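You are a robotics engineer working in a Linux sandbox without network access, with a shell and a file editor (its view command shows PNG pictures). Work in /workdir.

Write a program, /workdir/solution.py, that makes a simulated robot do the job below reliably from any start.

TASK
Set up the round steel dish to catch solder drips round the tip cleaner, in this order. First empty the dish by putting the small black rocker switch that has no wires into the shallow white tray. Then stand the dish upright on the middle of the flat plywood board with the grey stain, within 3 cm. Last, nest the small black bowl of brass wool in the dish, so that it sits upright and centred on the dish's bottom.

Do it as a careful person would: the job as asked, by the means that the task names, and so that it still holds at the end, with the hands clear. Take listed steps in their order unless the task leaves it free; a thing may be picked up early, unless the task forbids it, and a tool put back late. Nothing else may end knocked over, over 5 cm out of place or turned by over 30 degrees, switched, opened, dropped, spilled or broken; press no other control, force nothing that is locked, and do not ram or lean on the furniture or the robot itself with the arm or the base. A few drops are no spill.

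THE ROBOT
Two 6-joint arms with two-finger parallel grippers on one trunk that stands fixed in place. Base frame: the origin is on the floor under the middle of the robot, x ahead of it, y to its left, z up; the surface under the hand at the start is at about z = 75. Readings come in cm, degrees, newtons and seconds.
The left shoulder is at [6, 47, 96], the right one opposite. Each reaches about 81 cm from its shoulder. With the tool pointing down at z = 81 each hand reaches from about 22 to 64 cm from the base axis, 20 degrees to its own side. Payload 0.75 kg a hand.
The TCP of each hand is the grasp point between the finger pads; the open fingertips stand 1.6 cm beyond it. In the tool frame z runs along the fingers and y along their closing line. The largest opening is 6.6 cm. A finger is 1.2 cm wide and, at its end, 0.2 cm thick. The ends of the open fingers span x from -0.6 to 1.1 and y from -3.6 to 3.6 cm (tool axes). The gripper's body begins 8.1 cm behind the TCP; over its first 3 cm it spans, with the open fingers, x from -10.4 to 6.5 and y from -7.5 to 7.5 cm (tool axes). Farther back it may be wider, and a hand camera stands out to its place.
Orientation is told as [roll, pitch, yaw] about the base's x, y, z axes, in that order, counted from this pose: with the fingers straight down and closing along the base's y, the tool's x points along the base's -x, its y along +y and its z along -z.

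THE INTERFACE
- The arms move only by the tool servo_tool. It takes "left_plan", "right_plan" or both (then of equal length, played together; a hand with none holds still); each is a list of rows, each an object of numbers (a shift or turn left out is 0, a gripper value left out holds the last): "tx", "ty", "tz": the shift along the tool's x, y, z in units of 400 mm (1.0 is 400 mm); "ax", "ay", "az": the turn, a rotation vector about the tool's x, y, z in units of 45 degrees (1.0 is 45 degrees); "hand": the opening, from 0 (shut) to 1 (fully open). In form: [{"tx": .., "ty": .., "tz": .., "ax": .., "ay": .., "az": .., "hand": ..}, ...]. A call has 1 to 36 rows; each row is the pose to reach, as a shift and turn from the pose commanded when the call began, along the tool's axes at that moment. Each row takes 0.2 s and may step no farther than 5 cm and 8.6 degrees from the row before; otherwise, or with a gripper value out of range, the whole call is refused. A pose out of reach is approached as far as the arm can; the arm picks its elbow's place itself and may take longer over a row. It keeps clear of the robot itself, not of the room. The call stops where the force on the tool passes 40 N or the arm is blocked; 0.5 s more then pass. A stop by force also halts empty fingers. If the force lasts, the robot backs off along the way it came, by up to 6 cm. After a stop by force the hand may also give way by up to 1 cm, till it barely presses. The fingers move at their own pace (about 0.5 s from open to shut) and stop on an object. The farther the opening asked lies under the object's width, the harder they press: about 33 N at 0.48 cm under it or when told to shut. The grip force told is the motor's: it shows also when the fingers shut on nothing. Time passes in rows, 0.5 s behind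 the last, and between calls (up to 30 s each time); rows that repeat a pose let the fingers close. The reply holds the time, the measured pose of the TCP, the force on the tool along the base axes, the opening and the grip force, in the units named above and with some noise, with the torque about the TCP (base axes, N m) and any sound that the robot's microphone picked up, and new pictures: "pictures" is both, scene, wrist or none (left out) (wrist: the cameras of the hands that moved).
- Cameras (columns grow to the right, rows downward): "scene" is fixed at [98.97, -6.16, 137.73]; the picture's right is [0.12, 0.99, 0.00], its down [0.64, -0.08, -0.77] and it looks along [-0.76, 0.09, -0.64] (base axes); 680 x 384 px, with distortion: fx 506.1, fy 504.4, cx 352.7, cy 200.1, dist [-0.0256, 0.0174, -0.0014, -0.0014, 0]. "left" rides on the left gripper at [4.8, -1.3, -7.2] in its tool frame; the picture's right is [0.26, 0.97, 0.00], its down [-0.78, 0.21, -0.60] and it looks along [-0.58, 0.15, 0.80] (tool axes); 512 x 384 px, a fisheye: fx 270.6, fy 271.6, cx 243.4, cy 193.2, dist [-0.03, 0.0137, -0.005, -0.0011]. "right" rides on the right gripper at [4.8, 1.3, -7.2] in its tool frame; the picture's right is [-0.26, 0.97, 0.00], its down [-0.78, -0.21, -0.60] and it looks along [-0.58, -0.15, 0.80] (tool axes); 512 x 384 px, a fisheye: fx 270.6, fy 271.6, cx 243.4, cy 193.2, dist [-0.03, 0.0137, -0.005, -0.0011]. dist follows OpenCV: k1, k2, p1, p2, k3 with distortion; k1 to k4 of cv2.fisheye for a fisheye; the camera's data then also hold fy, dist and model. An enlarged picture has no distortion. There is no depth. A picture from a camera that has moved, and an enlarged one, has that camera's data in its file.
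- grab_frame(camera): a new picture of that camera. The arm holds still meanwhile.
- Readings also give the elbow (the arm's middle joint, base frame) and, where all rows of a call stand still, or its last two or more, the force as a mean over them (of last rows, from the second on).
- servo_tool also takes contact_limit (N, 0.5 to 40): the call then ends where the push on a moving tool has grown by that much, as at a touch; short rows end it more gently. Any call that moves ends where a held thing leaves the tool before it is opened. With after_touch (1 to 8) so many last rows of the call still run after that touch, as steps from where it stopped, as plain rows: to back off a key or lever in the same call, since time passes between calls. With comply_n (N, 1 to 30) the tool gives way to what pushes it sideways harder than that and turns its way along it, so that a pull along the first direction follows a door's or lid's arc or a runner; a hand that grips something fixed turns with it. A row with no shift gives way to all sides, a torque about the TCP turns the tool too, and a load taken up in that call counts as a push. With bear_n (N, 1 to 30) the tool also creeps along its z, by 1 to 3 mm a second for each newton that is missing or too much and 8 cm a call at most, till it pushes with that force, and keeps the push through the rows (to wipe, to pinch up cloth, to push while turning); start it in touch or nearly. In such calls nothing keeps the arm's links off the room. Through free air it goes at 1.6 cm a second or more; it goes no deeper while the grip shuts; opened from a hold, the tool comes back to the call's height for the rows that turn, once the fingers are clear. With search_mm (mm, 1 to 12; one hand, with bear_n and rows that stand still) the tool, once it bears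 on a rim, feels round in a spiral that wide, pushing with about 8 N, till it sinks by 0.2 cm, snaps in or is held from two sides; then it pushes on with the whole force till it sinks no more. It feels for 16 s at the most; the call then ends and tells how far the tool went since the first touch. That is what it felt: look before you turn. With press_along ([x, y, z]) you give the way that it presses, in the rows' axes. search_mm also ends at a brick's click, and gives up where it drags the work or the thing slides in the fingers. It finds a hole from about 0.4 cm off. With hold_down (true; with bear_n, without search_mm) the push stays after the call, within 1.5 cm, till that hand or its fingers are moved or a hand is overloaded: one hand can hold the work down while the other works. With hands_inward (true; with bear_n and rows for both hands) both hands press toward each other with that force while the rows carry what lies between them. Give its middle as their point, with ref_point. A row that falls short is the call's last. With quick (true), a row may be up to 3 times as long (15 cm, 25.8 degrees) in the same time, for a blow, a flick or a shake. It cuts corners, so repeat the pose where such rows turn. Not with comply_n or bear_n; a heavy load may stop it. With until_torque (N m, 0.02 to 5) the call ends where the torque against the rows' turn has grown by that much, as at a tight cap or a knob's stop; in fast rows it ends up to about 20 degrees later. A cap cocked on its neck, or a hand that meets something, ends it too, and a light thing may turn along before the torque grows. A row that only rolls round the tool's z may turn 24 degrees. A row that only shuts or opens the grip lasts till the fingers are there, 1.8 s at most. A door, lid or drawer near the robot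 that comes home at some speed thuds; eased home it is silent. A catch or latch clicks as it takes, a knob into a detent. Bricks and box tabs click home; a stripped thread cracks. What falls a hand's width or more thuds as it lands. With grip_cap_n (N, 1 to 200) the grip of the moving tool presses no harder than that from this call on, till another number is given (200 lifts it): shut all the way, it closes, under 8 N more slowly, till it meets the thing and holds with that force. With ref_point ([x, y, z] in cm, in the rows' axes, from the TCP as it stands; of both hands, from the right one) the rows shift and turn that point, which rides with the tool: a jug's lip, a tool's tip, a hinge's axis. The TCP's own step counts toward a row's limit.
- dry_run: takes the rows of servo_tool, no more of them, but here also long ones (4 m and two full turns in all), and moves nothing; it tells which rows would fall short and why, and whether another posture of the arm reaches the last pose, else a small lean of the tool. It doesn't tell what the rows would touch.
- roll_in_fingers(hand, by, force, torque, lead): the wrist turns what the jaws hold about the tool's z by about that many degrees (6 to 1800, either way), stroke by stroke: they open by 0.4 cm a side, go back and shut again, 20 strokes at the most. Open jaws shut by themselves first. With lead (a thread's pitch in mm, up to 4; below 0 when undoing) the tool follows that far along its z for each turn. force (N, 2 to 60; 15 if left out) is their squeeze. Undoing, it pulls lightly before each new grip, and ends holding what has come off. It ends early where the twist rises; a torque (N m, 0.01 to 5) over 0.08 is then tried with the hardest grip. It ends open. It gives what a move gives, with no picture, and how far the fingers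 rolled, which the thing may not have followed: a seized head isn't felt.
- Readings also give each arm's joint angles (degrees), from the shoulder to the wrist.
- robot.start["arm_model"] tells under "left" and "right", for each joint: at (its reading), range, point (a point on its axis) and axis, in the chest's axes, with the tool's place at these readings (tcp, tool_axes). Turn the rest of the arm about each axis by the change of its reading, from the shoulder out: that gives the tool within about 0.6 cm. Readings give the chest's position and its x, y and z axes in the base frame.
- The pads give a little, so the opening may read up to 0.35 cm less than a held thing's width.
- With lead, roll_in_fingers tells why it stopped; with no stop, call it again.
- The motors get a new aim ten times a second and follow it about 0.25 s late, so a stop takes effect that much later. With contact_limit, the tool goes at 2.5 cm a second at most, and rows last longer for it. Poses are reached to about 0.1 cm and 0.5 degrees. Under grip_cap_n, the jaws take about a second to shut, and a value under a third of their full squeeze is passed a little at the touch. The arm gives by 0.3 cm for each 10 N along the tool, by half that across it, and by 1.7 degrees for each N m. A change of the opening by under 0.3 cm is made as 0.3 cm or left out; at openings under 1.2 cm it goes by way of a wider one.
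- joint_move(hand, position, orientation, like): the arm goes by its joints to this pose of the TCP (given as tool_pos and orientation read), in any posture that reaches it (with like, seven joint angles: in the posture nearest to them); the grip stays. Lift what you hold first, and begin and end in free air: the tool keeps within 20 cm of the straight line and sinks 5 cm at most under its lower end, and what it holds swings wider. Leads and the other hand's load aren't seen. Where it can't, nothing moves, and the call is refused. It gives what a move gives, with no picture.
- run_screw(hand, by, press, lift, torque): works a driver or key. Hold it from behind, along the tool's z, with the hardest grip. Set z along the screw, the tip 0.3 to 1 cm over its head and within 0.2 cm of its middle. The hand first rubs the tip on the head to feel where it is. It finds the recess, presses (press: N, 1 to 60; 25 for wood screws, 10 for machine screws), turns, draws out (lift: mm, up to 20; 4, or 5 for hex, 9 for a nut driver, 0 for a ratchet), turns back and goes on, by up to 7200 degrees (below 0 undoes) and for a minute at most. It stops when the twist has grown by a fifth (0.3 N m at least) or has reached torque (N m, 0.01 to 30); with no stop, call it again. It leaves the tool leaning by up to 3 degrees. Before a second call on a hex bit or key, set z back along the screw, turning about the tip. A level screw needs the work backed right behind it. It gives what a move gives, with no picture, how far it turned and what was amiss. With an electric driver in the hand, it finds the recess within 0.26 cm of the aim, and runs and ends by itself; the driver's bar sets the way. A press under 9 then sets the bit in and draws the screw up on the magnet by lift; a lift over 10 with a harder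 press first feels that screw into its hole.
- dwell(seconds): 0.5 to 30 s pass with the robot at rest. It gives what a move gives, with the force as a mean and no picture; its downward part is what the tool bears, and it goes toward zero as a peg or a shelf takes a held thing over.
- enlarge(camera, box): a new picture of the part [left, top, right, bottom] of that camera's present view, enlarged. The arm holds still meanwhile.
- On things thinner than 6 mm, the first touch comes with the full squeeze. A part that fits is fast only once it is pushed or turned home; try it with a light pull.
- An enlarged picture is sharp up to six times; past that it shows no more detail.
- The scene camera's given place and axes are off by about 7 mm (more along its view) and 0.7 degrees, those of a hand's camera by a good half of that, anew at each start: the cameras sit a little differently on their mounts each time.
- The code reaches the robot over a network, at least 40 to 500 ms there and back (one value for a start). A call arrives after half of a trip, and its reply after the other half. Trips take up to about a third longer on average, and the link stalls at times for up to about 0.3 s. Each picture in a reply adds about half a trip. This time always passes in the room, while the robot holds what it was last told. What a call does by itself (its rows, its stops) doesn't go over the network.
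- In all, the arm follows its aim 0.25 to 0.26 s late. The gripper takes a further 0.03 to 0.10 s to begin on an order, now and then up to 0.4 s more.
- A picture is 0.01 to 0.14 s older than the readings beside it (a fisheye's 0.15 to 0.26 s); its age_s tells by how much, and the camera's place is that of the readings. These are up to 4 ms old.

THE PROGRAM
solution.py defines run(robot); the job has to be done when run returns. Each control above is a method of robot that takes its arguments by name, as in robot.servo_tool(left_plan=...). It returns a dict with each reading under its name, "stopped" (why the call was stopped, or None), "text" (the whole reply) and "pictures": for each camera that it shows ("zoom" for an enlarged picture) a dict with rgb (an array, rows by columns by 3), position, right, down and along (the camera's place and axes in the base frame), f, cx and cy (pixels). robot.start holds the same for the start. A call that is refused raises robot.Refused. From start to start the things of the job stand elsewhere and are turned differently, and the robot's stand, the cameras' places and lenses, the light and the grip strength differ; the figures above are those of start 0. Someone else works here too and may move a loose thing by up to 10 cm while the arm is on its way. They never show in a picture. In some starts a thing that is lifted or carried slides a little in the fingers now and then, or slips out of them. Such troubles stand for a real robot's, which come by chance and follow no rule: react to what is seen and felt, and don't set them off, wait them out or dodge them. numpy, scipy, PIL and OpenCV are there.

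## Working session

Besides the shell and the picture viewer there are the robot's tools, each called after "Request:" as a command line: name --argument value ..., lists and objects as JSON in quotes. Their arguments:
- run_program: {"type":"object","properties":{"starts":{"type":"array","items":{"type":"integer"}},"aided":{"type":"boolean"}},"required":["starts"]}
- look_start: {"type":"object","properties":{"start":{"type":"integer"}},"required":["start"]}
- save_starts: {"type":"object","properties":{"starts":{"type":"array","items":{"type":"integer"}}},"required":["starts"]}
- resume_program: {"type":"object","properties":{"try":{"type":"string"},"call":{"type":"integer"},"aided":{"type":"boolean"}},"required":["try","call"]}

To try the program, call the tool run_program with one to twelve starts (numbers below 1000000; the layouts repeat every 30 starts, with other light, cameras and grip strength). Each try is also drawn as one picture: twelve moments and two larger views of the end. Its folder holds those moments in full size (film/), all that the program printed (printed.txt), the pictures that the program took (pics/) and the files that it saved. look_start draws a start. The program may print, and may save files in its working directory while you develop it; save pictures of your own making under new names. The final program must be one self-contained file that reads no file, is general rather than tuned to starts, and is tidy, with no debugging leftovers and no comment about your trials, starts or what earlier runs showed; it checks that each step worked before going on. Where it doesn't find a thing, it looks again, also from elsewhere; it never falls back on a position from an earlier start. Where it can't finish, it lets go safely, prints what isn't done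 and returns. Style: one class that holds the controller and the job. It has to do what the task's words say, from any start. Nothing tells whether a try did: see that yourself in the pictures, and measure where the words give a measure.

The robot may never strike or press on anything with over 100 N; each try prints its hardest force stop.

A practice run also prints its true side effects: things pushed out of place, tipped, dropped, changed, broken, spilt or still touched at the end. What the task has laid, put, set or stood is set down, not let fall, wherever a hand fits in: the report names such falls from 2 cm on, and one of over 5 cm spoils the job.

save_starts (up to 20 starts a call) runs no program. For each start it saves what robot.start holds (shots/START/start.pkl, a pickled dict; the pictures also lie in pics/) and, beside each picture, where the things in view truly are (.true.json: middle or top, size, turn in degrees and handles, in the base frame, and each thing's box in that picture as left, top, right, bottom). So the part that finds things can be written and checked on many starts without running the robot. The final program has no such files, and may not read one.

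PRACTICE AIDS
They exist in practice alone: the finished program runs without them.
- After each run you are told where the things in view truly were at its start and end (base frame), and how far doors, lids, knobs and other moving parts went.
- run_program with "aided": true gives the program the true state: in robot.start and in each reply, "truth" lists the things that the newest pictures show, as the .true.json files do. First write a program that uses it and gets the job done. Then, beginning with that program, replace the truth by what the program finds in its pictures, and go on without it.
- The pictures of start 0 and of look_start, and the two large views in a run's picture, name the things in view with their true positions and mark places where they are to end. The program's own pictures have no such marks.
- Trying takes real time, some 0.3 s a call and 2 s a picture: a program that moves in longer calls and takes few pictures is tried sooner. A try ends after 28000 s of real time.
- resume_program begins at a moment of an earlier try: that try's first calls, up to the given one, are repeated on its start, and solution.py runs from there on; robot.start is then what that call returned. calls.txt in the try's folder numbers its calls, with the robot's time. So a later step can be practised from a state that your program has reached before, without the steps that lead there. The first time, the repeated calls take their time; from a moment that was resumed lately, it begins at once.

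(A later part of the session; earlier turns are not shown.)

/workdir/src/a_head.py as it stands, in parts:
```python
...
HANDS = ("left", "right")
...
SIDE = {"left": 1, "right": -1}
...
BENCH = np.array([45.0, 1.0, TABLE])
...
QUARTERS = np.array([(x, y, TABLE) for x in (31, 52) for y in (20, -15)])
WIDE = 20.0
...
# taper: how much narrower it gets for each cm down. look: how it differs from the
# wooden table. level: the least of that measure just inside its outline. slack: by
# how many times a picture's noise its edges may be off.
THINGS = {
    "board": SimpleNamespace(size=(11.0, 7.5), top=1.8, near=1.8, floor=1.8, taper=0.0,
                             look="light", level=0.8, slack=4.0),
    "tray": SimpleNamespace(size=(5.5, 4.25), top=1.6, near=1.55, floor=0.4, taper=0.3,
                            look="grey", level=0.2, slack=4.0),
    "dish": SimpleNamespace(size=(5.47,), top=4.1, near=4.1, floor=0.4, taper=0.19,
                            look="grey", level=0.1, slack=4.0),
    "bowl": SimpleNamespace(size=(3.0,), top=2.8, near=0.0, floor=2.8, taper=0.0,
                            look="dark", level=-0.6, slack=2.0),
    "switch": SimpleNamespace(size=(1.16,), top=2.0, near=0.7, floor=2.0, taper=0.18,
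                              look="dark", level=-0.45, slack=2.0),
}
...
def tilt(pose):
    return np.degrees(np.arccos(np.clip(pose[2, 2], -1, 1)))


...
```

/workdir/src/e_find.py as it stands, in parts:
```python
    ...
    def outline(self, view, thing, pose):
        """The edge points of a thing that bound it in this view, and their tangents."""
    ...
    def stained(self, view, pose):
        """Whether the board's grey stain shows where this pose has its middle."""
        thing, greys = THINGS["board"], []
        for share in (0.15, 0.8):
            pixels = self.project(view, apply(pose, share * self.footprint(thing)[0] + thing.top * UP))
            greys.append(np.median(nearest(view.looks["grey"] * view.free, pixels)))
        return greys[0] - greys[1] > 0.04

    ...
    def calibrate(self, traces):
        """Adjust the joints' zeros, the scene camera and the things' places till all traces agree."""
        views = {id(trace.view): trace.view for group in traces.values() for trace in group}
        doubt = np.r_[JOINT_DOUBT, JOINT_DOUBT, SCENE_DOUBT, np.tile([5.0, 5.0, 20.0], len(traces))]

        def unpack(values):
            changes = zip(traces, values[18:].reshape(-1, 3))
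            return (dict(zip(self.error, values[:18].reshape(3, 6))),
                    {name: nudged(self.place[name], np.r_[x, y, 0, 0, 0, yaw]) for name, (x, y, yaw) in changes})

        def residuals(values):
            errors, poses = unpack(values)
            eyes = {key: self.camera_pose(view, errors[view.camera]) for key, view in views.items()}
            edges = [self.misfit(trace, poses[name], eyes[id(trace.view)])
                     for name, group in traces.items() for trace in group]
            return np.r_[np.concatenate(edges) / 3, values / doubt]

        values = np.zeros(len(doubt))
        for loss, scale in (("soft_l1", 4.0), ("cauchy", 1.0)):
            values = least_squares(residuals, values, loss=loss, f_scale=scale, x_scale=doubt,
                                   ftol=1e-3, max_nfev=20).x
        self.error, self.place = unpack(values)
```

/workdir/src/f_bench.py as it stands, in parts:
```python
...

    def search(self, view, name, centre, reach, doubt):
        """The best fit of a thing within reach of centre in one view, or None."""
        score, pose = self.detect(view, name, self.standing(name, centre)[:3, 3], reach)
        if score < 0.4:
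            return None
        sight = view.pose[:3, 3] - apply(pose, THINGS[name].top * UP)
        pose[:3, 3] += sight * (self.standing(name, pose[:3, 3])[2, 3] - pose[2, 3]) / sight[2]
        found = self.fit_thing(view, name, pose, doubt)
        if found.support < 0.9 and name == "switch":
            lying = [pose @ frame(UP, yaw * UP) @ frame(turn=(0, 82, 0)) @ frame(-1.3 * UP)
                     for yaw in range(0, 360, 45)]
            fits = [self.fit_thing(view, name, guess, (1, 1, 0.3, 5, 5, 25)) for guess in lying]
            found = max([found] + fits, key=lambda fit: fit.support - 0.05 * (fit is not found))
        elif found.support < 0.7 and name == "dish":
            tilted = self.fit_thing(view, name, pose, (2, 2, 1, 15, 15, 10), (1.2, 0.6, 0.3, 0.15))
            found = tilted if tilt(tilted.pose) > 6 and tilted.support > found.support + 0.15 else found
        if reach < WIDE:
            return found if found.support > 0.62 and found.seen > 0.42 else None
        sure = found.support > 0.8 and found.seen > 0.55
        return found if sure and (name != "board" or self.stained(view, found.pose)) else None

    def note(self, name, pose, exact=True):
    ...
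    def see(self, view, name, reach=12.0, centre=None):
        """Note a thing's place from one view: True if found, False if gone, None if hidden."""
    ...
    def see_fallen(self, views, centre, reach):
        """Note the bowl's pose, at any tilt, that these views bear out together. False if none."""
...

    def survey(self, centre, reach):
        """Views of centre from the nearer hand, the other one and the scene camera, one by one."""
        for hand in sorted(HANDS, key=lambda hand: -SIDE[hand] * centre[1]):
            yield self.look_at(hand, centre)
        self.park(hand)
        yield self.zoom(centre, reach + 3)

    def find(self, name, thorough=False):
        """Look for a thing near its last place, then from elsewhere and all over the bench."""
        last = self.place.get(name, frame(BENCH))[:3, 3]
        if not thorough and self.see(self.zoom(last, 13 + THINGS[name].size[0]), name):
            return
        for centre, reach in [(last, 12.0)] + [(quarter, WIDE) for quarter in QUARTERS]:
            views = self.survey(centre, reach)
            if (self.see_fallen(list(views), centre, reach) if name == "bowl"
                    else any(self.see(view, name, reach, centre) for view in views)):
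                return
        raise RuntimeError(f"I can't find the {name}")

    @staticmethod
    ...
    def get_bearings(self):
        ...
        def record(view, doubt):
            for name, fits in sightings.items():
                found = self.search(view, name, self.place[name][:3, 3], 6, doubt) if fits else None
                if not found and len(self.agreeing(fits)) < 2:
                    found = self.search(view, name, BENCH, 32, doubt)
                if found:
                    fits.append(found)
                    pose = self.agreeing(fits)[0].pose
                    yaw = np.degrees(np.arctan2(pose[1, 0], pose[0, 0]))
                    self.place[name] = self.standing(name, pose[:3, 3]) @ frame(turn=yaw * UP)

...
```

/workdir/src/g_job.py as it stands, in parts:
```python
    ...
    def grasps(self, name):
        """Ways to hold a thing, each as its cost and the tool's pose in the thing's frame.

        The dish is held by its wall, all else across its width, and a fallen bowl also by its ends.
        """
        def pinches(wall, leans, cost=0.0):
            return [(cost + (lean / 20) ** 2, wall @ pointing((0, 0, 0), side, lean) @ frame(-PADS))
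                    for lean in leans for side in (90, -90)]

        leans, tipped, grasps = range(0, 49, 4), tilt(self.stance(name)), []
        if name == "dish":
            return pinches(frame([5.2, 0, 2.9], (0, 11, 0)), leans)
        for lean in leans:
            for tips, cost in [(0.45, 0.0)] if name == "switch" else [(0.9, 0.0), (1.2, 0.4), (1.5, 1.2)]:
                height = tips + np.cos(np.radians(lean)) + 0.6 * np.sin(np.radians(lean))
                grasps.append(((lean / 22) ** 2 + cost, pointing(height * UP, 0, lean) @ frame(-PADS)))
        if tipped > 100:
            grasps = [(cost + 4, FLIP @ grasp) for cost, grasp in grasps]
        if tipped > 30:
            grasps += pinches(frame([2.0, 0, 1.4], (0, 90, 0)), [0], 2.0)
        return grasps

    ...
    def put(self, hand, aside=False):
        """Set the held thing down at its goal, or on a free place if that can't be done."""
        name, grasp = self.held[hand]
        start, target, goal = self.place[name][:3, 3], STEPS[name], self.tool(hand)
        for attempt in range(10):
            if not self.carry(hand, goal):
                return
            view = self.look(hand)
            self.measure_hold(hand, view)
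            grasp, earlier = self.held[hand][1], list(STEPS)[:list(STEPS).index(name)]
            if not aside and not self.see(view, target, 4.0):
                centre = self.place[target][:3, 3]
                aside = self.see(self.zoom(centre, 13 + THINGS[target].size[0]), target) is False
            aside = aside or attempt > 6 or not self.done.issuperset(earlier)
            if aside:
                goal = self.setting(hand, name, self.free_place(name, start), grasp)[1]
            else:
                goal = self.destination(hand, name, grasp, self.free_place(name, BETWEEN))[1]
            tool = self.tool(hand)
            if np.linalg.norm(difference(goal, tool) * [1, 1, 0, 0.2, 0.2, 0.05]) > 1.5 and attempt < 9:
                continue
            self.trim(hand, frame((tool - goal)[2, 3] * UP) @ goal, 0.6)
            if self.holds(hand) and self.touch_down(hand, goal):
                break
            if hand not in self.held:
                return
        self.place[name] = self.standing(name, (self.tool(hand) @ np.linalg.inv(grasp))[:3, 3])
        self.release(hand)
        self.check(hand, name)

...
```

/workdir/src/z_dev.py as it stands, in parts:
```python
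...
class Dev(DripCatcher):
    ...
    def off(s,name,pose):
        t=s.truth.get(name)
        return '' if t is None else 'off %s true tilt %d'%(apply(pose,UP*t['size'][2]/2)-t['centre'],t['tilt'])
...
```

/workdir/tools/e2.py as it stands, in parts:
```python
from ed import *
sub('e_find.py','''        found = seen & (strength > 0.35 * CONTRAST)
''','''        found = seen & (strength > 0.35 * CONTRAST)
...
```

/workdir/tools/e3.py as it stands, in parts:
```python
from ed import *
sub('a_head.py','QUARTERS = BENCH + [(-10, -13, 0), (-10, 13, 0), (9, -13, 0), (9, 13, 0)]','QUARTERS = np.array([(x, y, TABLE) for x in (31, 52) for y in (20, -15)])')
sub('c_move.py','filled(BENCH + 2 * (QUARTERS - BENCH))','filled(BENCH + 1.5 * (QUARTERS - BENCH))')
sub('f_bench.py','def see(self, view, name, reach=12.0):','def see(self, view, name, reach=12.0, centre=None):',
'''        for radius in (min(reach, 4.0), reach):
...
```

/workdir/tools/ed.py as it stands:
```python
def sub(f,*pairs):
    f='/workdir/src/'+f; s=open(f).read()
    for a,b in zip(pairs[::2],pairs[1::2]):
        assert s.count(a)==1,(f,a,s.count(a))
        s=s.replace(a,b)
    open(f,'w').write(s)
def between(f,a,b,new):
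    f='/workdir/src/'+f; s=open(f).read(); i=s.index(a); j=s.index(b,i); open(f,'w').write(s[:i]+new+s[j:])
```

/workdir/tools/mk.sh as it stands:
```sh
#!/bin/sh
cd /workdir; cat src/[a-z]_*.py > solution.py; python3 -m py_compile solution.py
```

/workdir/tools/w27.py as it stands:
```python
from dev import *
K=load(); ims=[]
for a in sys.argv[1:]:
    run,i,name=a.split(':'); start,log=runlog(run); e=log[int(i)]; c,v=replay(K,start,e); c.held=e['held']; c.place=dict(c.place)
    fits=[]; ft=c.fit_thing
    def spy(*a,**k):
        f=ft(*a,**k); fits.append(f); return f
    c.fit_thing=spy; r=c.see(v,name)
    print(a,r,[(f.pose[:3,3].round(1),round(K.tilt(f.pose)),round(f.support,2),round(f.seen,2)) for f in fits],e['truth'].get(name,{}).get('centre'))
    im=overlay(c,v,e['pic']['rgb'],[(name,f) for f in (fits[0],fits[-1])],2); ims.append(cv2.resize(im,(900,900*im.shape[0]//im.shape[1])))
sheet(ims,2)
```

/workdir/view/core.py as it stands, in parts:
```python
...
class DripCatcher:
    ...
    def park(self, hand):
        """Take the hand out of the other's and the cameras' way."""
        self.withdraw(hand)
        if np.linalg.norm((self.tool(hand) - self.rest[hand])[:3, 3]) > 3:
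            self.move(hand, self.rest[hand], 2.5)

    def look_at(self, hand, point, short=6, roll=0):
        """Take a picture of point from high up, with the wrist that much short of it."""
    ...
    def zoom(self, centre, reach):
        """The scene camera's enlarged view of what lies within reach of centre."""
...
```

View /workdir/view/a.png

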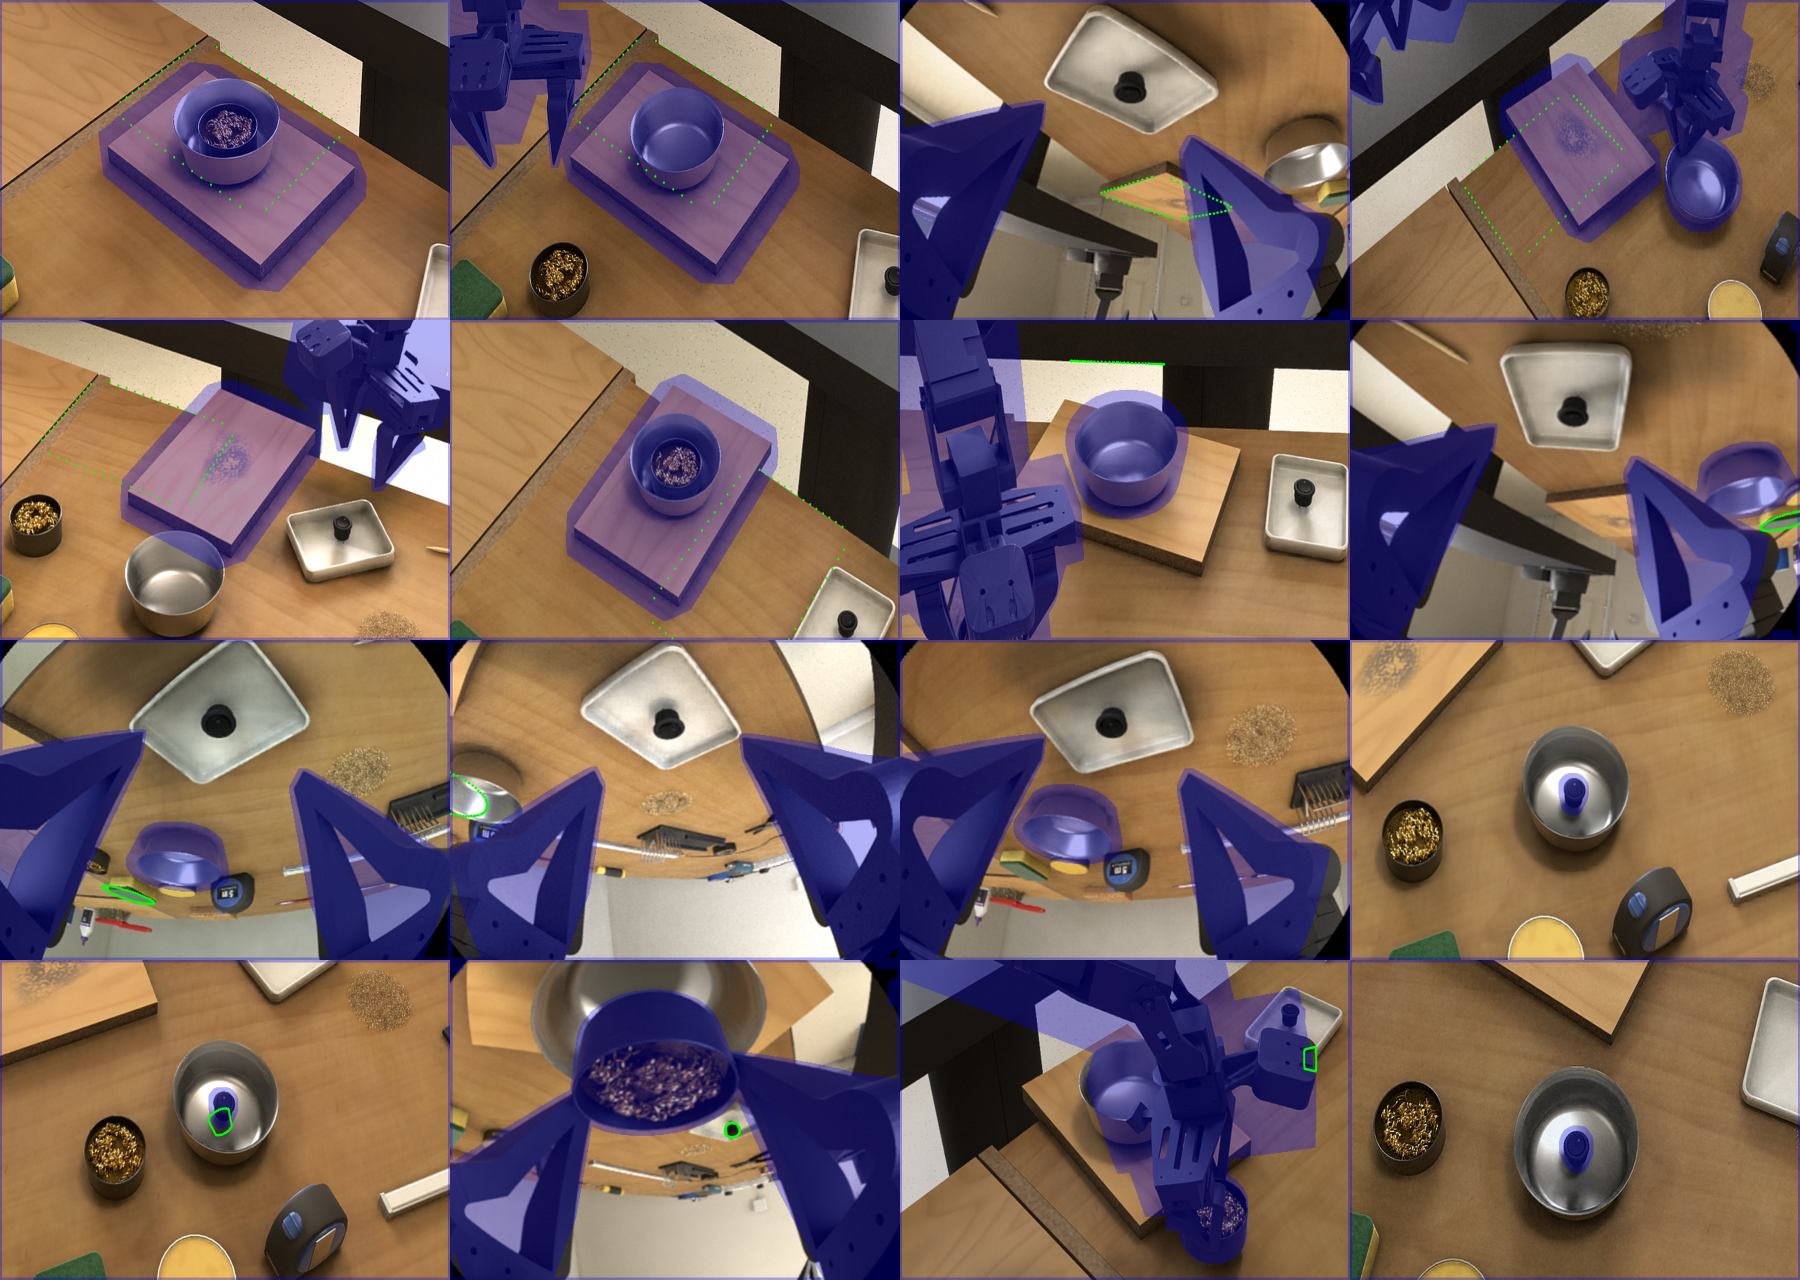

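```bash
cd /workdir/tools && python3 - <<'EOF'
from ed import *
sub('a_head.py',
'''# by how many times a picture's noise its edges may be off.
''' if False else '''# wooden table. level: the least of that measure just inside its outline. slack: by
# how many times a picture's noise its edges may be off.
''','''# wooden table. level: the least of that measure just inside its outline. slack: by
# how many times a picture's noise its edges may be off. proof: the share of its
# outline that has to agree for it to be believed at a new place.
''',
'look="light", level=0.8, slack=4.0)','look="light", level=0.8, slack=4.0, proof=0.8)',
'look="grey", level=0.2, slack=4.0)','look="grey", level=0.2, slack=4.0, proof=0.8)',
'look="grey", level=0.1, slack=4.0)','look="grey", level=0.1, slack=4.0, proof=0.83)',
'look="dark", level=-0.6, slack=2.0)','look="dark", level=-0.6, slack=2.0, proof=0.7)',
'look="dark", level=-0.45, slack=2.0)','look="dark", level=-0.45, slack=2.0, proof=0.72)')
sub('f_bench.py',
'''    def search(self, view, name, centre, reach, doubt):
        """The best fit of a thing within reach of centre in one view, or None."""
''','''    def search(self, view, name, centre, reach, doubt, leeway=2.0):
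        """The best fit of a thing within reach of centre in one view, or None.

        A poor or partly hidden fit counts only within leeway of the thing's last place.
        """
''',
'''            found = tilted if tilt(tilted.pose) > 6 and tilted.support > found.support + 0.15 else found
        if reach < WIDE:
            return found if found.support > 0.62 and found.seen > 0.42 else None
        sure = found.support > 0.8 and found.seen > 0.55
        return found if sure and (name != "board" or self.stained(view, found.pose)) else None
''','''            found = tilted if 6 < tilt(tilted.pose) < 28 and tilted.support > found.support + 0.15 else found
        if name in self.place and np.linalg.norm((found.pose - self.place[name])[:2, 3]) < leeway:
            return found if found.support > 0.62 and found.seen > 0.42 else None
        sure = found.support > THINGS[name].proof and found.seen > 0.58
        return found if sure and (name != "board" or reach < WIDE or self.stained(view, found.pose)) else None
''',
'''self.place[name][:3, 3], 6, doubt) if fits else None''','''self.place[name][:3, 3], 6, doubt, leeway=6) if fits else None''',
'''    def survey(self, centre, reach):
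        """Views of centre from the nearer hand, the other one and the scene camera, one by one."""
        for hand in sorted(HANDS, key=lambda hand: -SIDE[hand] * centre[1]):
            yield self.look_at(hand, centre)
        self.park(hand)
        yield self.zoom(centre, reach + 3)

''','''    def survey(self, name, centre, reach):
        """Look for a thing round centre from the nearer hand, then from the other. True if found."""
        views = []
        for hand in sorted(HANDS, key=lambda hand: -SIDE[hand] * centre[1]):
            views.append(self.look_at(hand, centre))
            if name != "bowl" and self.see(views[-1], name, reach, centre):
                return True
        self.park(hand)
        return name == "bowl" and self.see_fallen(views + [self.zoom(centre, reach + 3)], centre, reach)

''',
'''        for centre, reach in [(last, 12.0)] + [(quarter, WIDE) for quarter in QUARTERS]:
            views = self.survey(centre, reach)
            if (self.see_fallen(list(views), centre, reach) if name == "bowl"
                    else any(self.see(view, name, reach, centre) for view in views)):
                return
        raise RuntimeError(f"I can't find the {name}")
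''','''        areas = [(last, 12.0)] + [(quarter, WIDE) for quarter in QUARTERS]
        if any(self.survey(name, *area) for area in areas):
            return
        if not self.see(self.zoom(BENCH, 36), name, 32.0, BENCH):
            raise RuntimeError(f"I can't find the {name}")
''')
sub('g_job.py','if not aside and not self.see(view, target, 4.0):','if not aside and not (attempt and self.see(view, target, 4.0)):')
sub('e_find.py','''        self.error, self.place = unpack(values)
''','''        self.error, self.place = unpack(values)

''')
EOF
tail -3 ../src/e_find.py | cat -A | cut -c1-60; for s in 45 63; do echo == $s; grep -n -B7 -A7 "truth tray" ../runs/035_start$s/dev.txt | cut -c1-200; done
```

```text
        self.error, self.place = unpack(values)$
$
$
== 45
50-  [52|19] trim True 2 err [-0.02 -0.05 -0.1  -0.16 -0.14 -0.26] q [ 37.  25. 112.  -9.  23.  26.] F [10.2, -8.5, -6.3] w 1.84
51-  [53|19] move left [42.8  20.26 78.37] lean 20 err [ 0.04 -0.06 -0.13 -0.04 -0.2   0.24] q [ 38.  28. 112. -11.  20.  29.] F [4.5, -2.8, 6.4] w 1.84
52-  [55|19] touch True 0.57(6) 0.14(7) -0.26(4) err [-0.02  0.22 -0.26  0.31  0.37 -0.32] q [ 37.  29. 112. -10.  19.  28.] F [-1.0, 0.1, 4.1] w 1.84
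53-  [56|19] grip left 4.0 200 -> 4.04 0.1
54-  [57|19] move left [39.99 21.77 86.  ] lean 20 err [-0.02 -0.09  0.07  0.19 -0.34  0.36] q [ 38.  13. 117.  -8.  31.  26.] F [10.0, -7.5, -5.4] w 4.04
55-  [58|19] grip left 6.6 200 -> 6.6 0.1
56-   ## truth switch [43.0, 20.1, 79.4] -> [42.1, 19.6, 76.5] tilt 0
57:   ## truth tray [43.3, 20.4, 75.8] -> [42.9, 19.5, 75.8] tilt 0
58-  [59|20] see left tray True 0.80/0.98 [42.39 19.59 75.02] tilt 0  off [-0.51  0.09  0.02] true tilt 0
59-  [59|20] see left switch True 0.06/1.00 1.00/1.00 [42.   19.63 75.42] tilt 0  off [-0.1   0.03  0.07] true tilt 0
60-  [59|20] DONE switch [-0.38  0.04  0.4 ]
61-  [60|21] see scene board True 1.00/1.00 [37.98 -3.86 75.  ] tilt 0  off [-0.32 -0.06  0.  ] true tilt 0
62-  [61|22] see scene dish True 1.00/1.00 [57.67 10.14 75.03] tilt 0  off [-0.33  0.13  0.08] true tilt 0
63-  [61|22] PLAN dish left q 0 lean 12 strain 0.2 gap 1.91 0.5s
64-  [62|22] move left [53.75 16.24 88.42] lean 12 err [-0.12  0.09 -0.2  -0.04  0.03  0.01] q [31. 39. 66.  5. 62. 64.] F [-21.0, 12.7, -2.5] w 6.6
== 63
50-  [49|19] trim True 1 err [-0.05  0.01  0.01  0.39  0.25  0.55] q [66. 52. 63. -5. 36.  1.] F [-5.6, -12.9, 3.8] w 1.87
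51-  [50|19] move right [34.69 10.13 78.31] lean 28 err [-0.01 -0.04  0.06  0.25  0.01 -0.08] q [66. 53. 63. -6. 33.  3.] F [-6.9, -16.2, 5.2] w 1.87
52-  [55|19] touch True 0.76(5) 0.40(5) 0.22(4) 0.02(5) 0.00(8) -0.02(6) err [-0.05  0.2  -0.02  0.28 -0.41  0.08] q [66. 54. 62. -7. 33.  3.] F [9.5, 21.4, 6.3] w 1.86
53-  [56|19] grip right 4.0 200 -> 3.95 0.0
54-  [57|19] move right [32.35  6.23 86.  ] lean 28 err [-0.18 -0.55 -0.73 -1.13 -0.01 -0.2 ] q [66. 38. 79. -8. 35.  4.] F [7.7, 14.9, -7.3] w 3.96
55-  [58|19] grip right 6.6 200 -> 6.57 0.0
56-   ## truth switch [35.0, 9.6, 79.1] -> [34.1, 9.7, 76.5] tilt 0
57:   ## truth tray [34.9, 10.5, 75.8] -> [34.3, 10.2, 75.8] tilt 0
58-  [59|20] see right tray True 1.00/0.96 [34.15 10.21 75.02] tilt 0  off [-0.15  0.01  0.02] true tilt 0
59-  [59|20] see right switch True 0.97/1.00 [34.16  9.89 75.41] tilt 0  off [0.06 0.19 0.06] true tilt 0
60-  [59|20] DONE switch [ 0.01 -0.32  0.39]
61-  [60|21] see scene board True 1.00/1.00 [ 34.8  -15.24  74.99] tilt 0  off [-0.4  -0.14 -0.01] true tilt 0
62-  [61|22] see scene dish True 1.00/1.00 [52.75 -0.44 74.98] tilt 0  off [-0.25 -0.44  0.03] true tilt 0
63-  [61|22] PLAN dish right q 0 lean 16 strain 0.5 gap 1.79 0.8s
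64-  [62|22] move right [45.94 -3.42 88.2 ] lean 16 err [-0.22  0.09  0.19  0.27  0.17  0.09] q [ 48.  42.  62.   1.  58. -59.] F [-16.3, -17.3, -0.8] w 6.57
```

```bash
cd /workdir/tools && python3 - <<'EOF'
from ed import *
sub('g_job.py','[(0.45, 0.0)] if name == "switch"','[(0.6, 0.0)] if name == "switch"')
EOF
cat w18.py; export OMP_NUM_THREADS=1 OPENBLAS_NUM_THREADS=1; python3 w27.py 035_start62:51:dish 035_start62:54:dish 035_start62:58:dish 035_start62:87:dish | cut -c1-60; (timeout 500 python3 w18.py 0 > ../view/o0.txt & sleep 2; timeout 500 python3 w18.py 1 > ../view/o1.txt; wait); cat ../view/o0.txt ../view/o1.txt | cut -c1-170
```

```text
from dev import *
import sys
K=load()
def yaw(P): return np.degrees(np.arctan2(P[1,0],P[0,0]))
runs=sorted(glob.glob('/workdir/runs/01[34]_*')+glob.glob('/workdir/runs/03[23]_*'))[int(sys.argv[1])::2]
for run in runs:
    run=run.split('/')[-1]; start,log=runlog(run); T=tr(start['truth']); 
    for e in log[:12]:
        for k,t in e['truth'].items(): T.setdefault(k,t)
    class C(K.DripCatcher):
        i=0
        def nxt(s,*a):
            e=log[s.i]; s.i+=1; s.reading=e['reading']; return s.make_view(e['cam'],e['pic'])
        zoom=look_at=nxt
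        def grip(s,*a): pass
        park=grip
        def find(s,name): print('   missing',name)
        def calibrate(s,S): s.n={k:len(v) for k,v in S.items()}; super().calibrate(S)
    c=C(Fake(start)); t0=time.time(); c.get_bearings()
    print(run[4:],' | '.join('%s n%d %s%s'%(n,c.n[n],c.place[n][:2,3]-T[n]['centre'][:2],' y%.0f'%((yaw(c.place[n])-T[n]['yaw']+90)%180-90) if n in('board','tray') else '') for n in c.n),'%.0fs'%(time.time()-t0),flush=True)
035_start62:51:dish None [(array([33.7, -3.9, 77. ]), 0, np.
035_start62:54:dish True [(array([24.9,  9. , 75.1]), 17, np
035_start62:58:dish False [(array([24.2,  8.5, 75. ]), 19, n
035_start62:87:dish False [(array([24. ,  8.7, 75.3]), 19, n
start2 board n6 [0.1  0.17] y0 | tray n5 [-0.02  0.22] y0 | dish n11 [0.01 0.27] | bowl n8 [0.23 0.18] 6s
start4 board n7 [-0.  -0.2] y0 | tray n7 [-0.02 -0.24] y-0 | dish n11 [-0.07 -0.32] | bowl n10 [ 0.01 -0.35] 8s
start6 board n5 [ 0.12 -0.16] y0 | tray n6 [ 0.22 -0.23] y-0 | dish n11 [ 0.17 -0.29] | bowl n9 [ 0.15 -0.32] 5s
start10 board n7 [0.43 0.14] y1 | tray n3 [0.33 0.16] y-0 | dish n9 [0.29 0.37] | bowl n10 [0.46 0.28] 5s
start12 board n8 [0.36 0.01] y1 | tray n4 [0.26 0.  ] y1 | dish n10 [0.22 0.13] | bowl n11 [0.36 0.12] 5s
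start14 board n6 [ 0.49 -0.11] y0 | tray n4 [ 0.49 -0.03] y-0 | dish n11 [ 0.4  -0.15] | bowl n9 [ 0.42 -0.14] 6s
start16 board n8 [ 0.22 -0.39] y-0 | tray n6 [ 0.27 -0.4 ] y-0 | dish n11 [ 0.14 -0.46] | bowl n10 [ 0.15 -0.51] 5s
start18 board n6 [0.36 0.42] y1 | tray n3 [0.   0.33] y1 | dish n11 [0.1  0.66] | bowl n8 [0.49 0.6 ] 8s
start8 board n6 [0.02 0.11] y0 | tray n5 [-0.12  0.17] y0 | dish n10 [-0.08  0.16] | bowl n11 [0.03 0.11] 9s
   missing board
start30 tray n5 [-0.34  0.05] y0 | dish n11 [-0.38  0.18] | bowl n9 [-0.17  0.24] 8s
start32 board n6 [0.04 0.09] y0 | tray n4 [0.03 0.08] y0 | dish n11 [-0.04  0.08] | bowl n9 [0.09 0.07] 5s
start34 board n7 [-0.05 -0.1 ] y1 | tray n7 [-0.2  -0.12] y-0 | dish n11 [-0.16 -0.1 ] | bowl n11 [-0.03 -0.12] 5s
start36 board n6 [ 0.06 -0.11] y-0 | tray n4 [ 0.18 -0.17] y-0 | dish n11 [ 0.08 -0.24] | bowl n9 [ 0.02 -0.22] 5s
start38 board n6 [-0.    0.02] y0 | tray n6 [-0.09  0.07] y-0 | dish n10 [-0.08  0.03] | bowl n11 [ 0.01 -0.03] 6s
start30 tray n4 [-0.41  0.18] y0 | dish n10 [-0.35  0.33] | bowl n8 [-0.08  0.3 ] | board n4 [-0.1  0.1] y1 6s
start41 board n7 [-0.33  0.22] y1 | tray n6 [-0.78  0.32] y0 | dish n10 [-0.6  0.5] | bowl n6 [-0.16  0.39] 8s
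start43 board n6 [ 0.13 -0.05] y-0 | tray n4 [-0.08  0.08] y1 | dish n11 [-0.01  0.15] | bowl n10 [0.19 0.09] 7s
start3 board n6 [-0.52 -0.12] y0 | tray n5 [-0.46 -0.2 ] y-0 | dish n10 [-0.55 -0.18] | bowl n11 [-0.53 -0.17] 5s
start5 board n6 [-0.65  0.08] y0 | tray n6 [-0.77  0.11] y0 | dish n11 [-0.76  0.16] | bowl n9 [-0.57  0.16] 8s
start7 board n6 [0.17 0.1 ] y-0 | tray n6 [0.04 0.05] y0 | dish n10 [0.04 0.08] | bowl n10 [0.18 0.11] 7s
start11 board n8 [-0.36  0.25] y2 | tray n6 [-0.89  0.42] y1 | dish n10 [-0.63  0.69] | bowl n6 [-0.14  0.48] 5s
start13 board n6 [0.18 0.11] y-0 | tray n4 [0.21 0.18] y1 | dish n11 [0.11 0.2 ] | bowl n10 [0.25 0.19] 5s
start15 board n5 [-0.22  0.24] y1 | tray n7 [-0.51  0.3 ] y1 | dish n10 [-0.45  0.51] | bowl n9 [-0.12  0.49] 5s
start17 board n5 [0.42 0.26] y0 | tray n5 [0.54 0.01] y-0 | dish n10 [0.4  0.15] | bowl n9 [0.4  0.22] 6s
start19 board n4 [-0.36  0.23] y-0 | tray n5 [-0.47  0.27] y-0 | dish n11 [-0.49  0.28] | bowl n9 [-0.39  0.3 ] 7s
start9 board n7 [-0.1   0.35] y0 | tray n5 [-0.44  0.45] y1 | dish n11 [-0.28  0.62] | bowl n8 [0.07 0.54] 7s
start31 board n7 [ 0.21 -0.2 ] y0 | tray n5 [ 0.1 -0.2] y0 | dish n11 [ 0.08 -0.19] | bowl n8 [ 0.2  -0.18] 5s
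start33 board n6 [-0.54 -0.23] y-0 | tray n4 [-0.29 -0.28] y-1 | dish n10 [-0.47 -0.41] | bowl n11 [-0.54 -0.4 ] 5s
start35 board n7 [-0.65  0.1 ] y0 | dish n11 [-0.74  0.19] | tray n5 [-0.7  0.2] y0 | bowl n8 [-0.56  0.15] 5s
start37 board n5 [0.12 0.  ] y0 | tray n5 [-0.06  0.04] y0 | dish n10 [0.01 0.07] | bowl n9 [0.16 0.05] 6s
start39 board n7 [-0.23  0.3 ] y0 | tray n5 [-0.7   0.39] y1 | dish n11 [-0.54  0.6 ] | bowl n8 [-0.1   0.56] 7s
start40 board n8 [0.43 0.17] y1 | tray n2 [ 0.27 -0.15] y0 | dish n9 [0.25 0.32] | bowl n10 [0.45 0.29] 9s
start42 board n8 [0.3  0.05] y1 | tray n5 [0.19 0.1 ] y1 | dish n10 [0.15 0.16] | bowl n11 [0.3  0.14] 7s
start44 board n6 [ 0.44 -0.05] y0 | tray n5 [ 0.53 -0.02] y-1 | dish n11 [ 0.31 -0.1 ] | bowl n9 [ 0.35 -0.13] 6s
```

```bash
cd /workdir && sh tools/mk.sh && ls
```

```text
__pycache__
pics
runs
shots
solution.py
src
src_old1
src_old2
start0
tools
view
```

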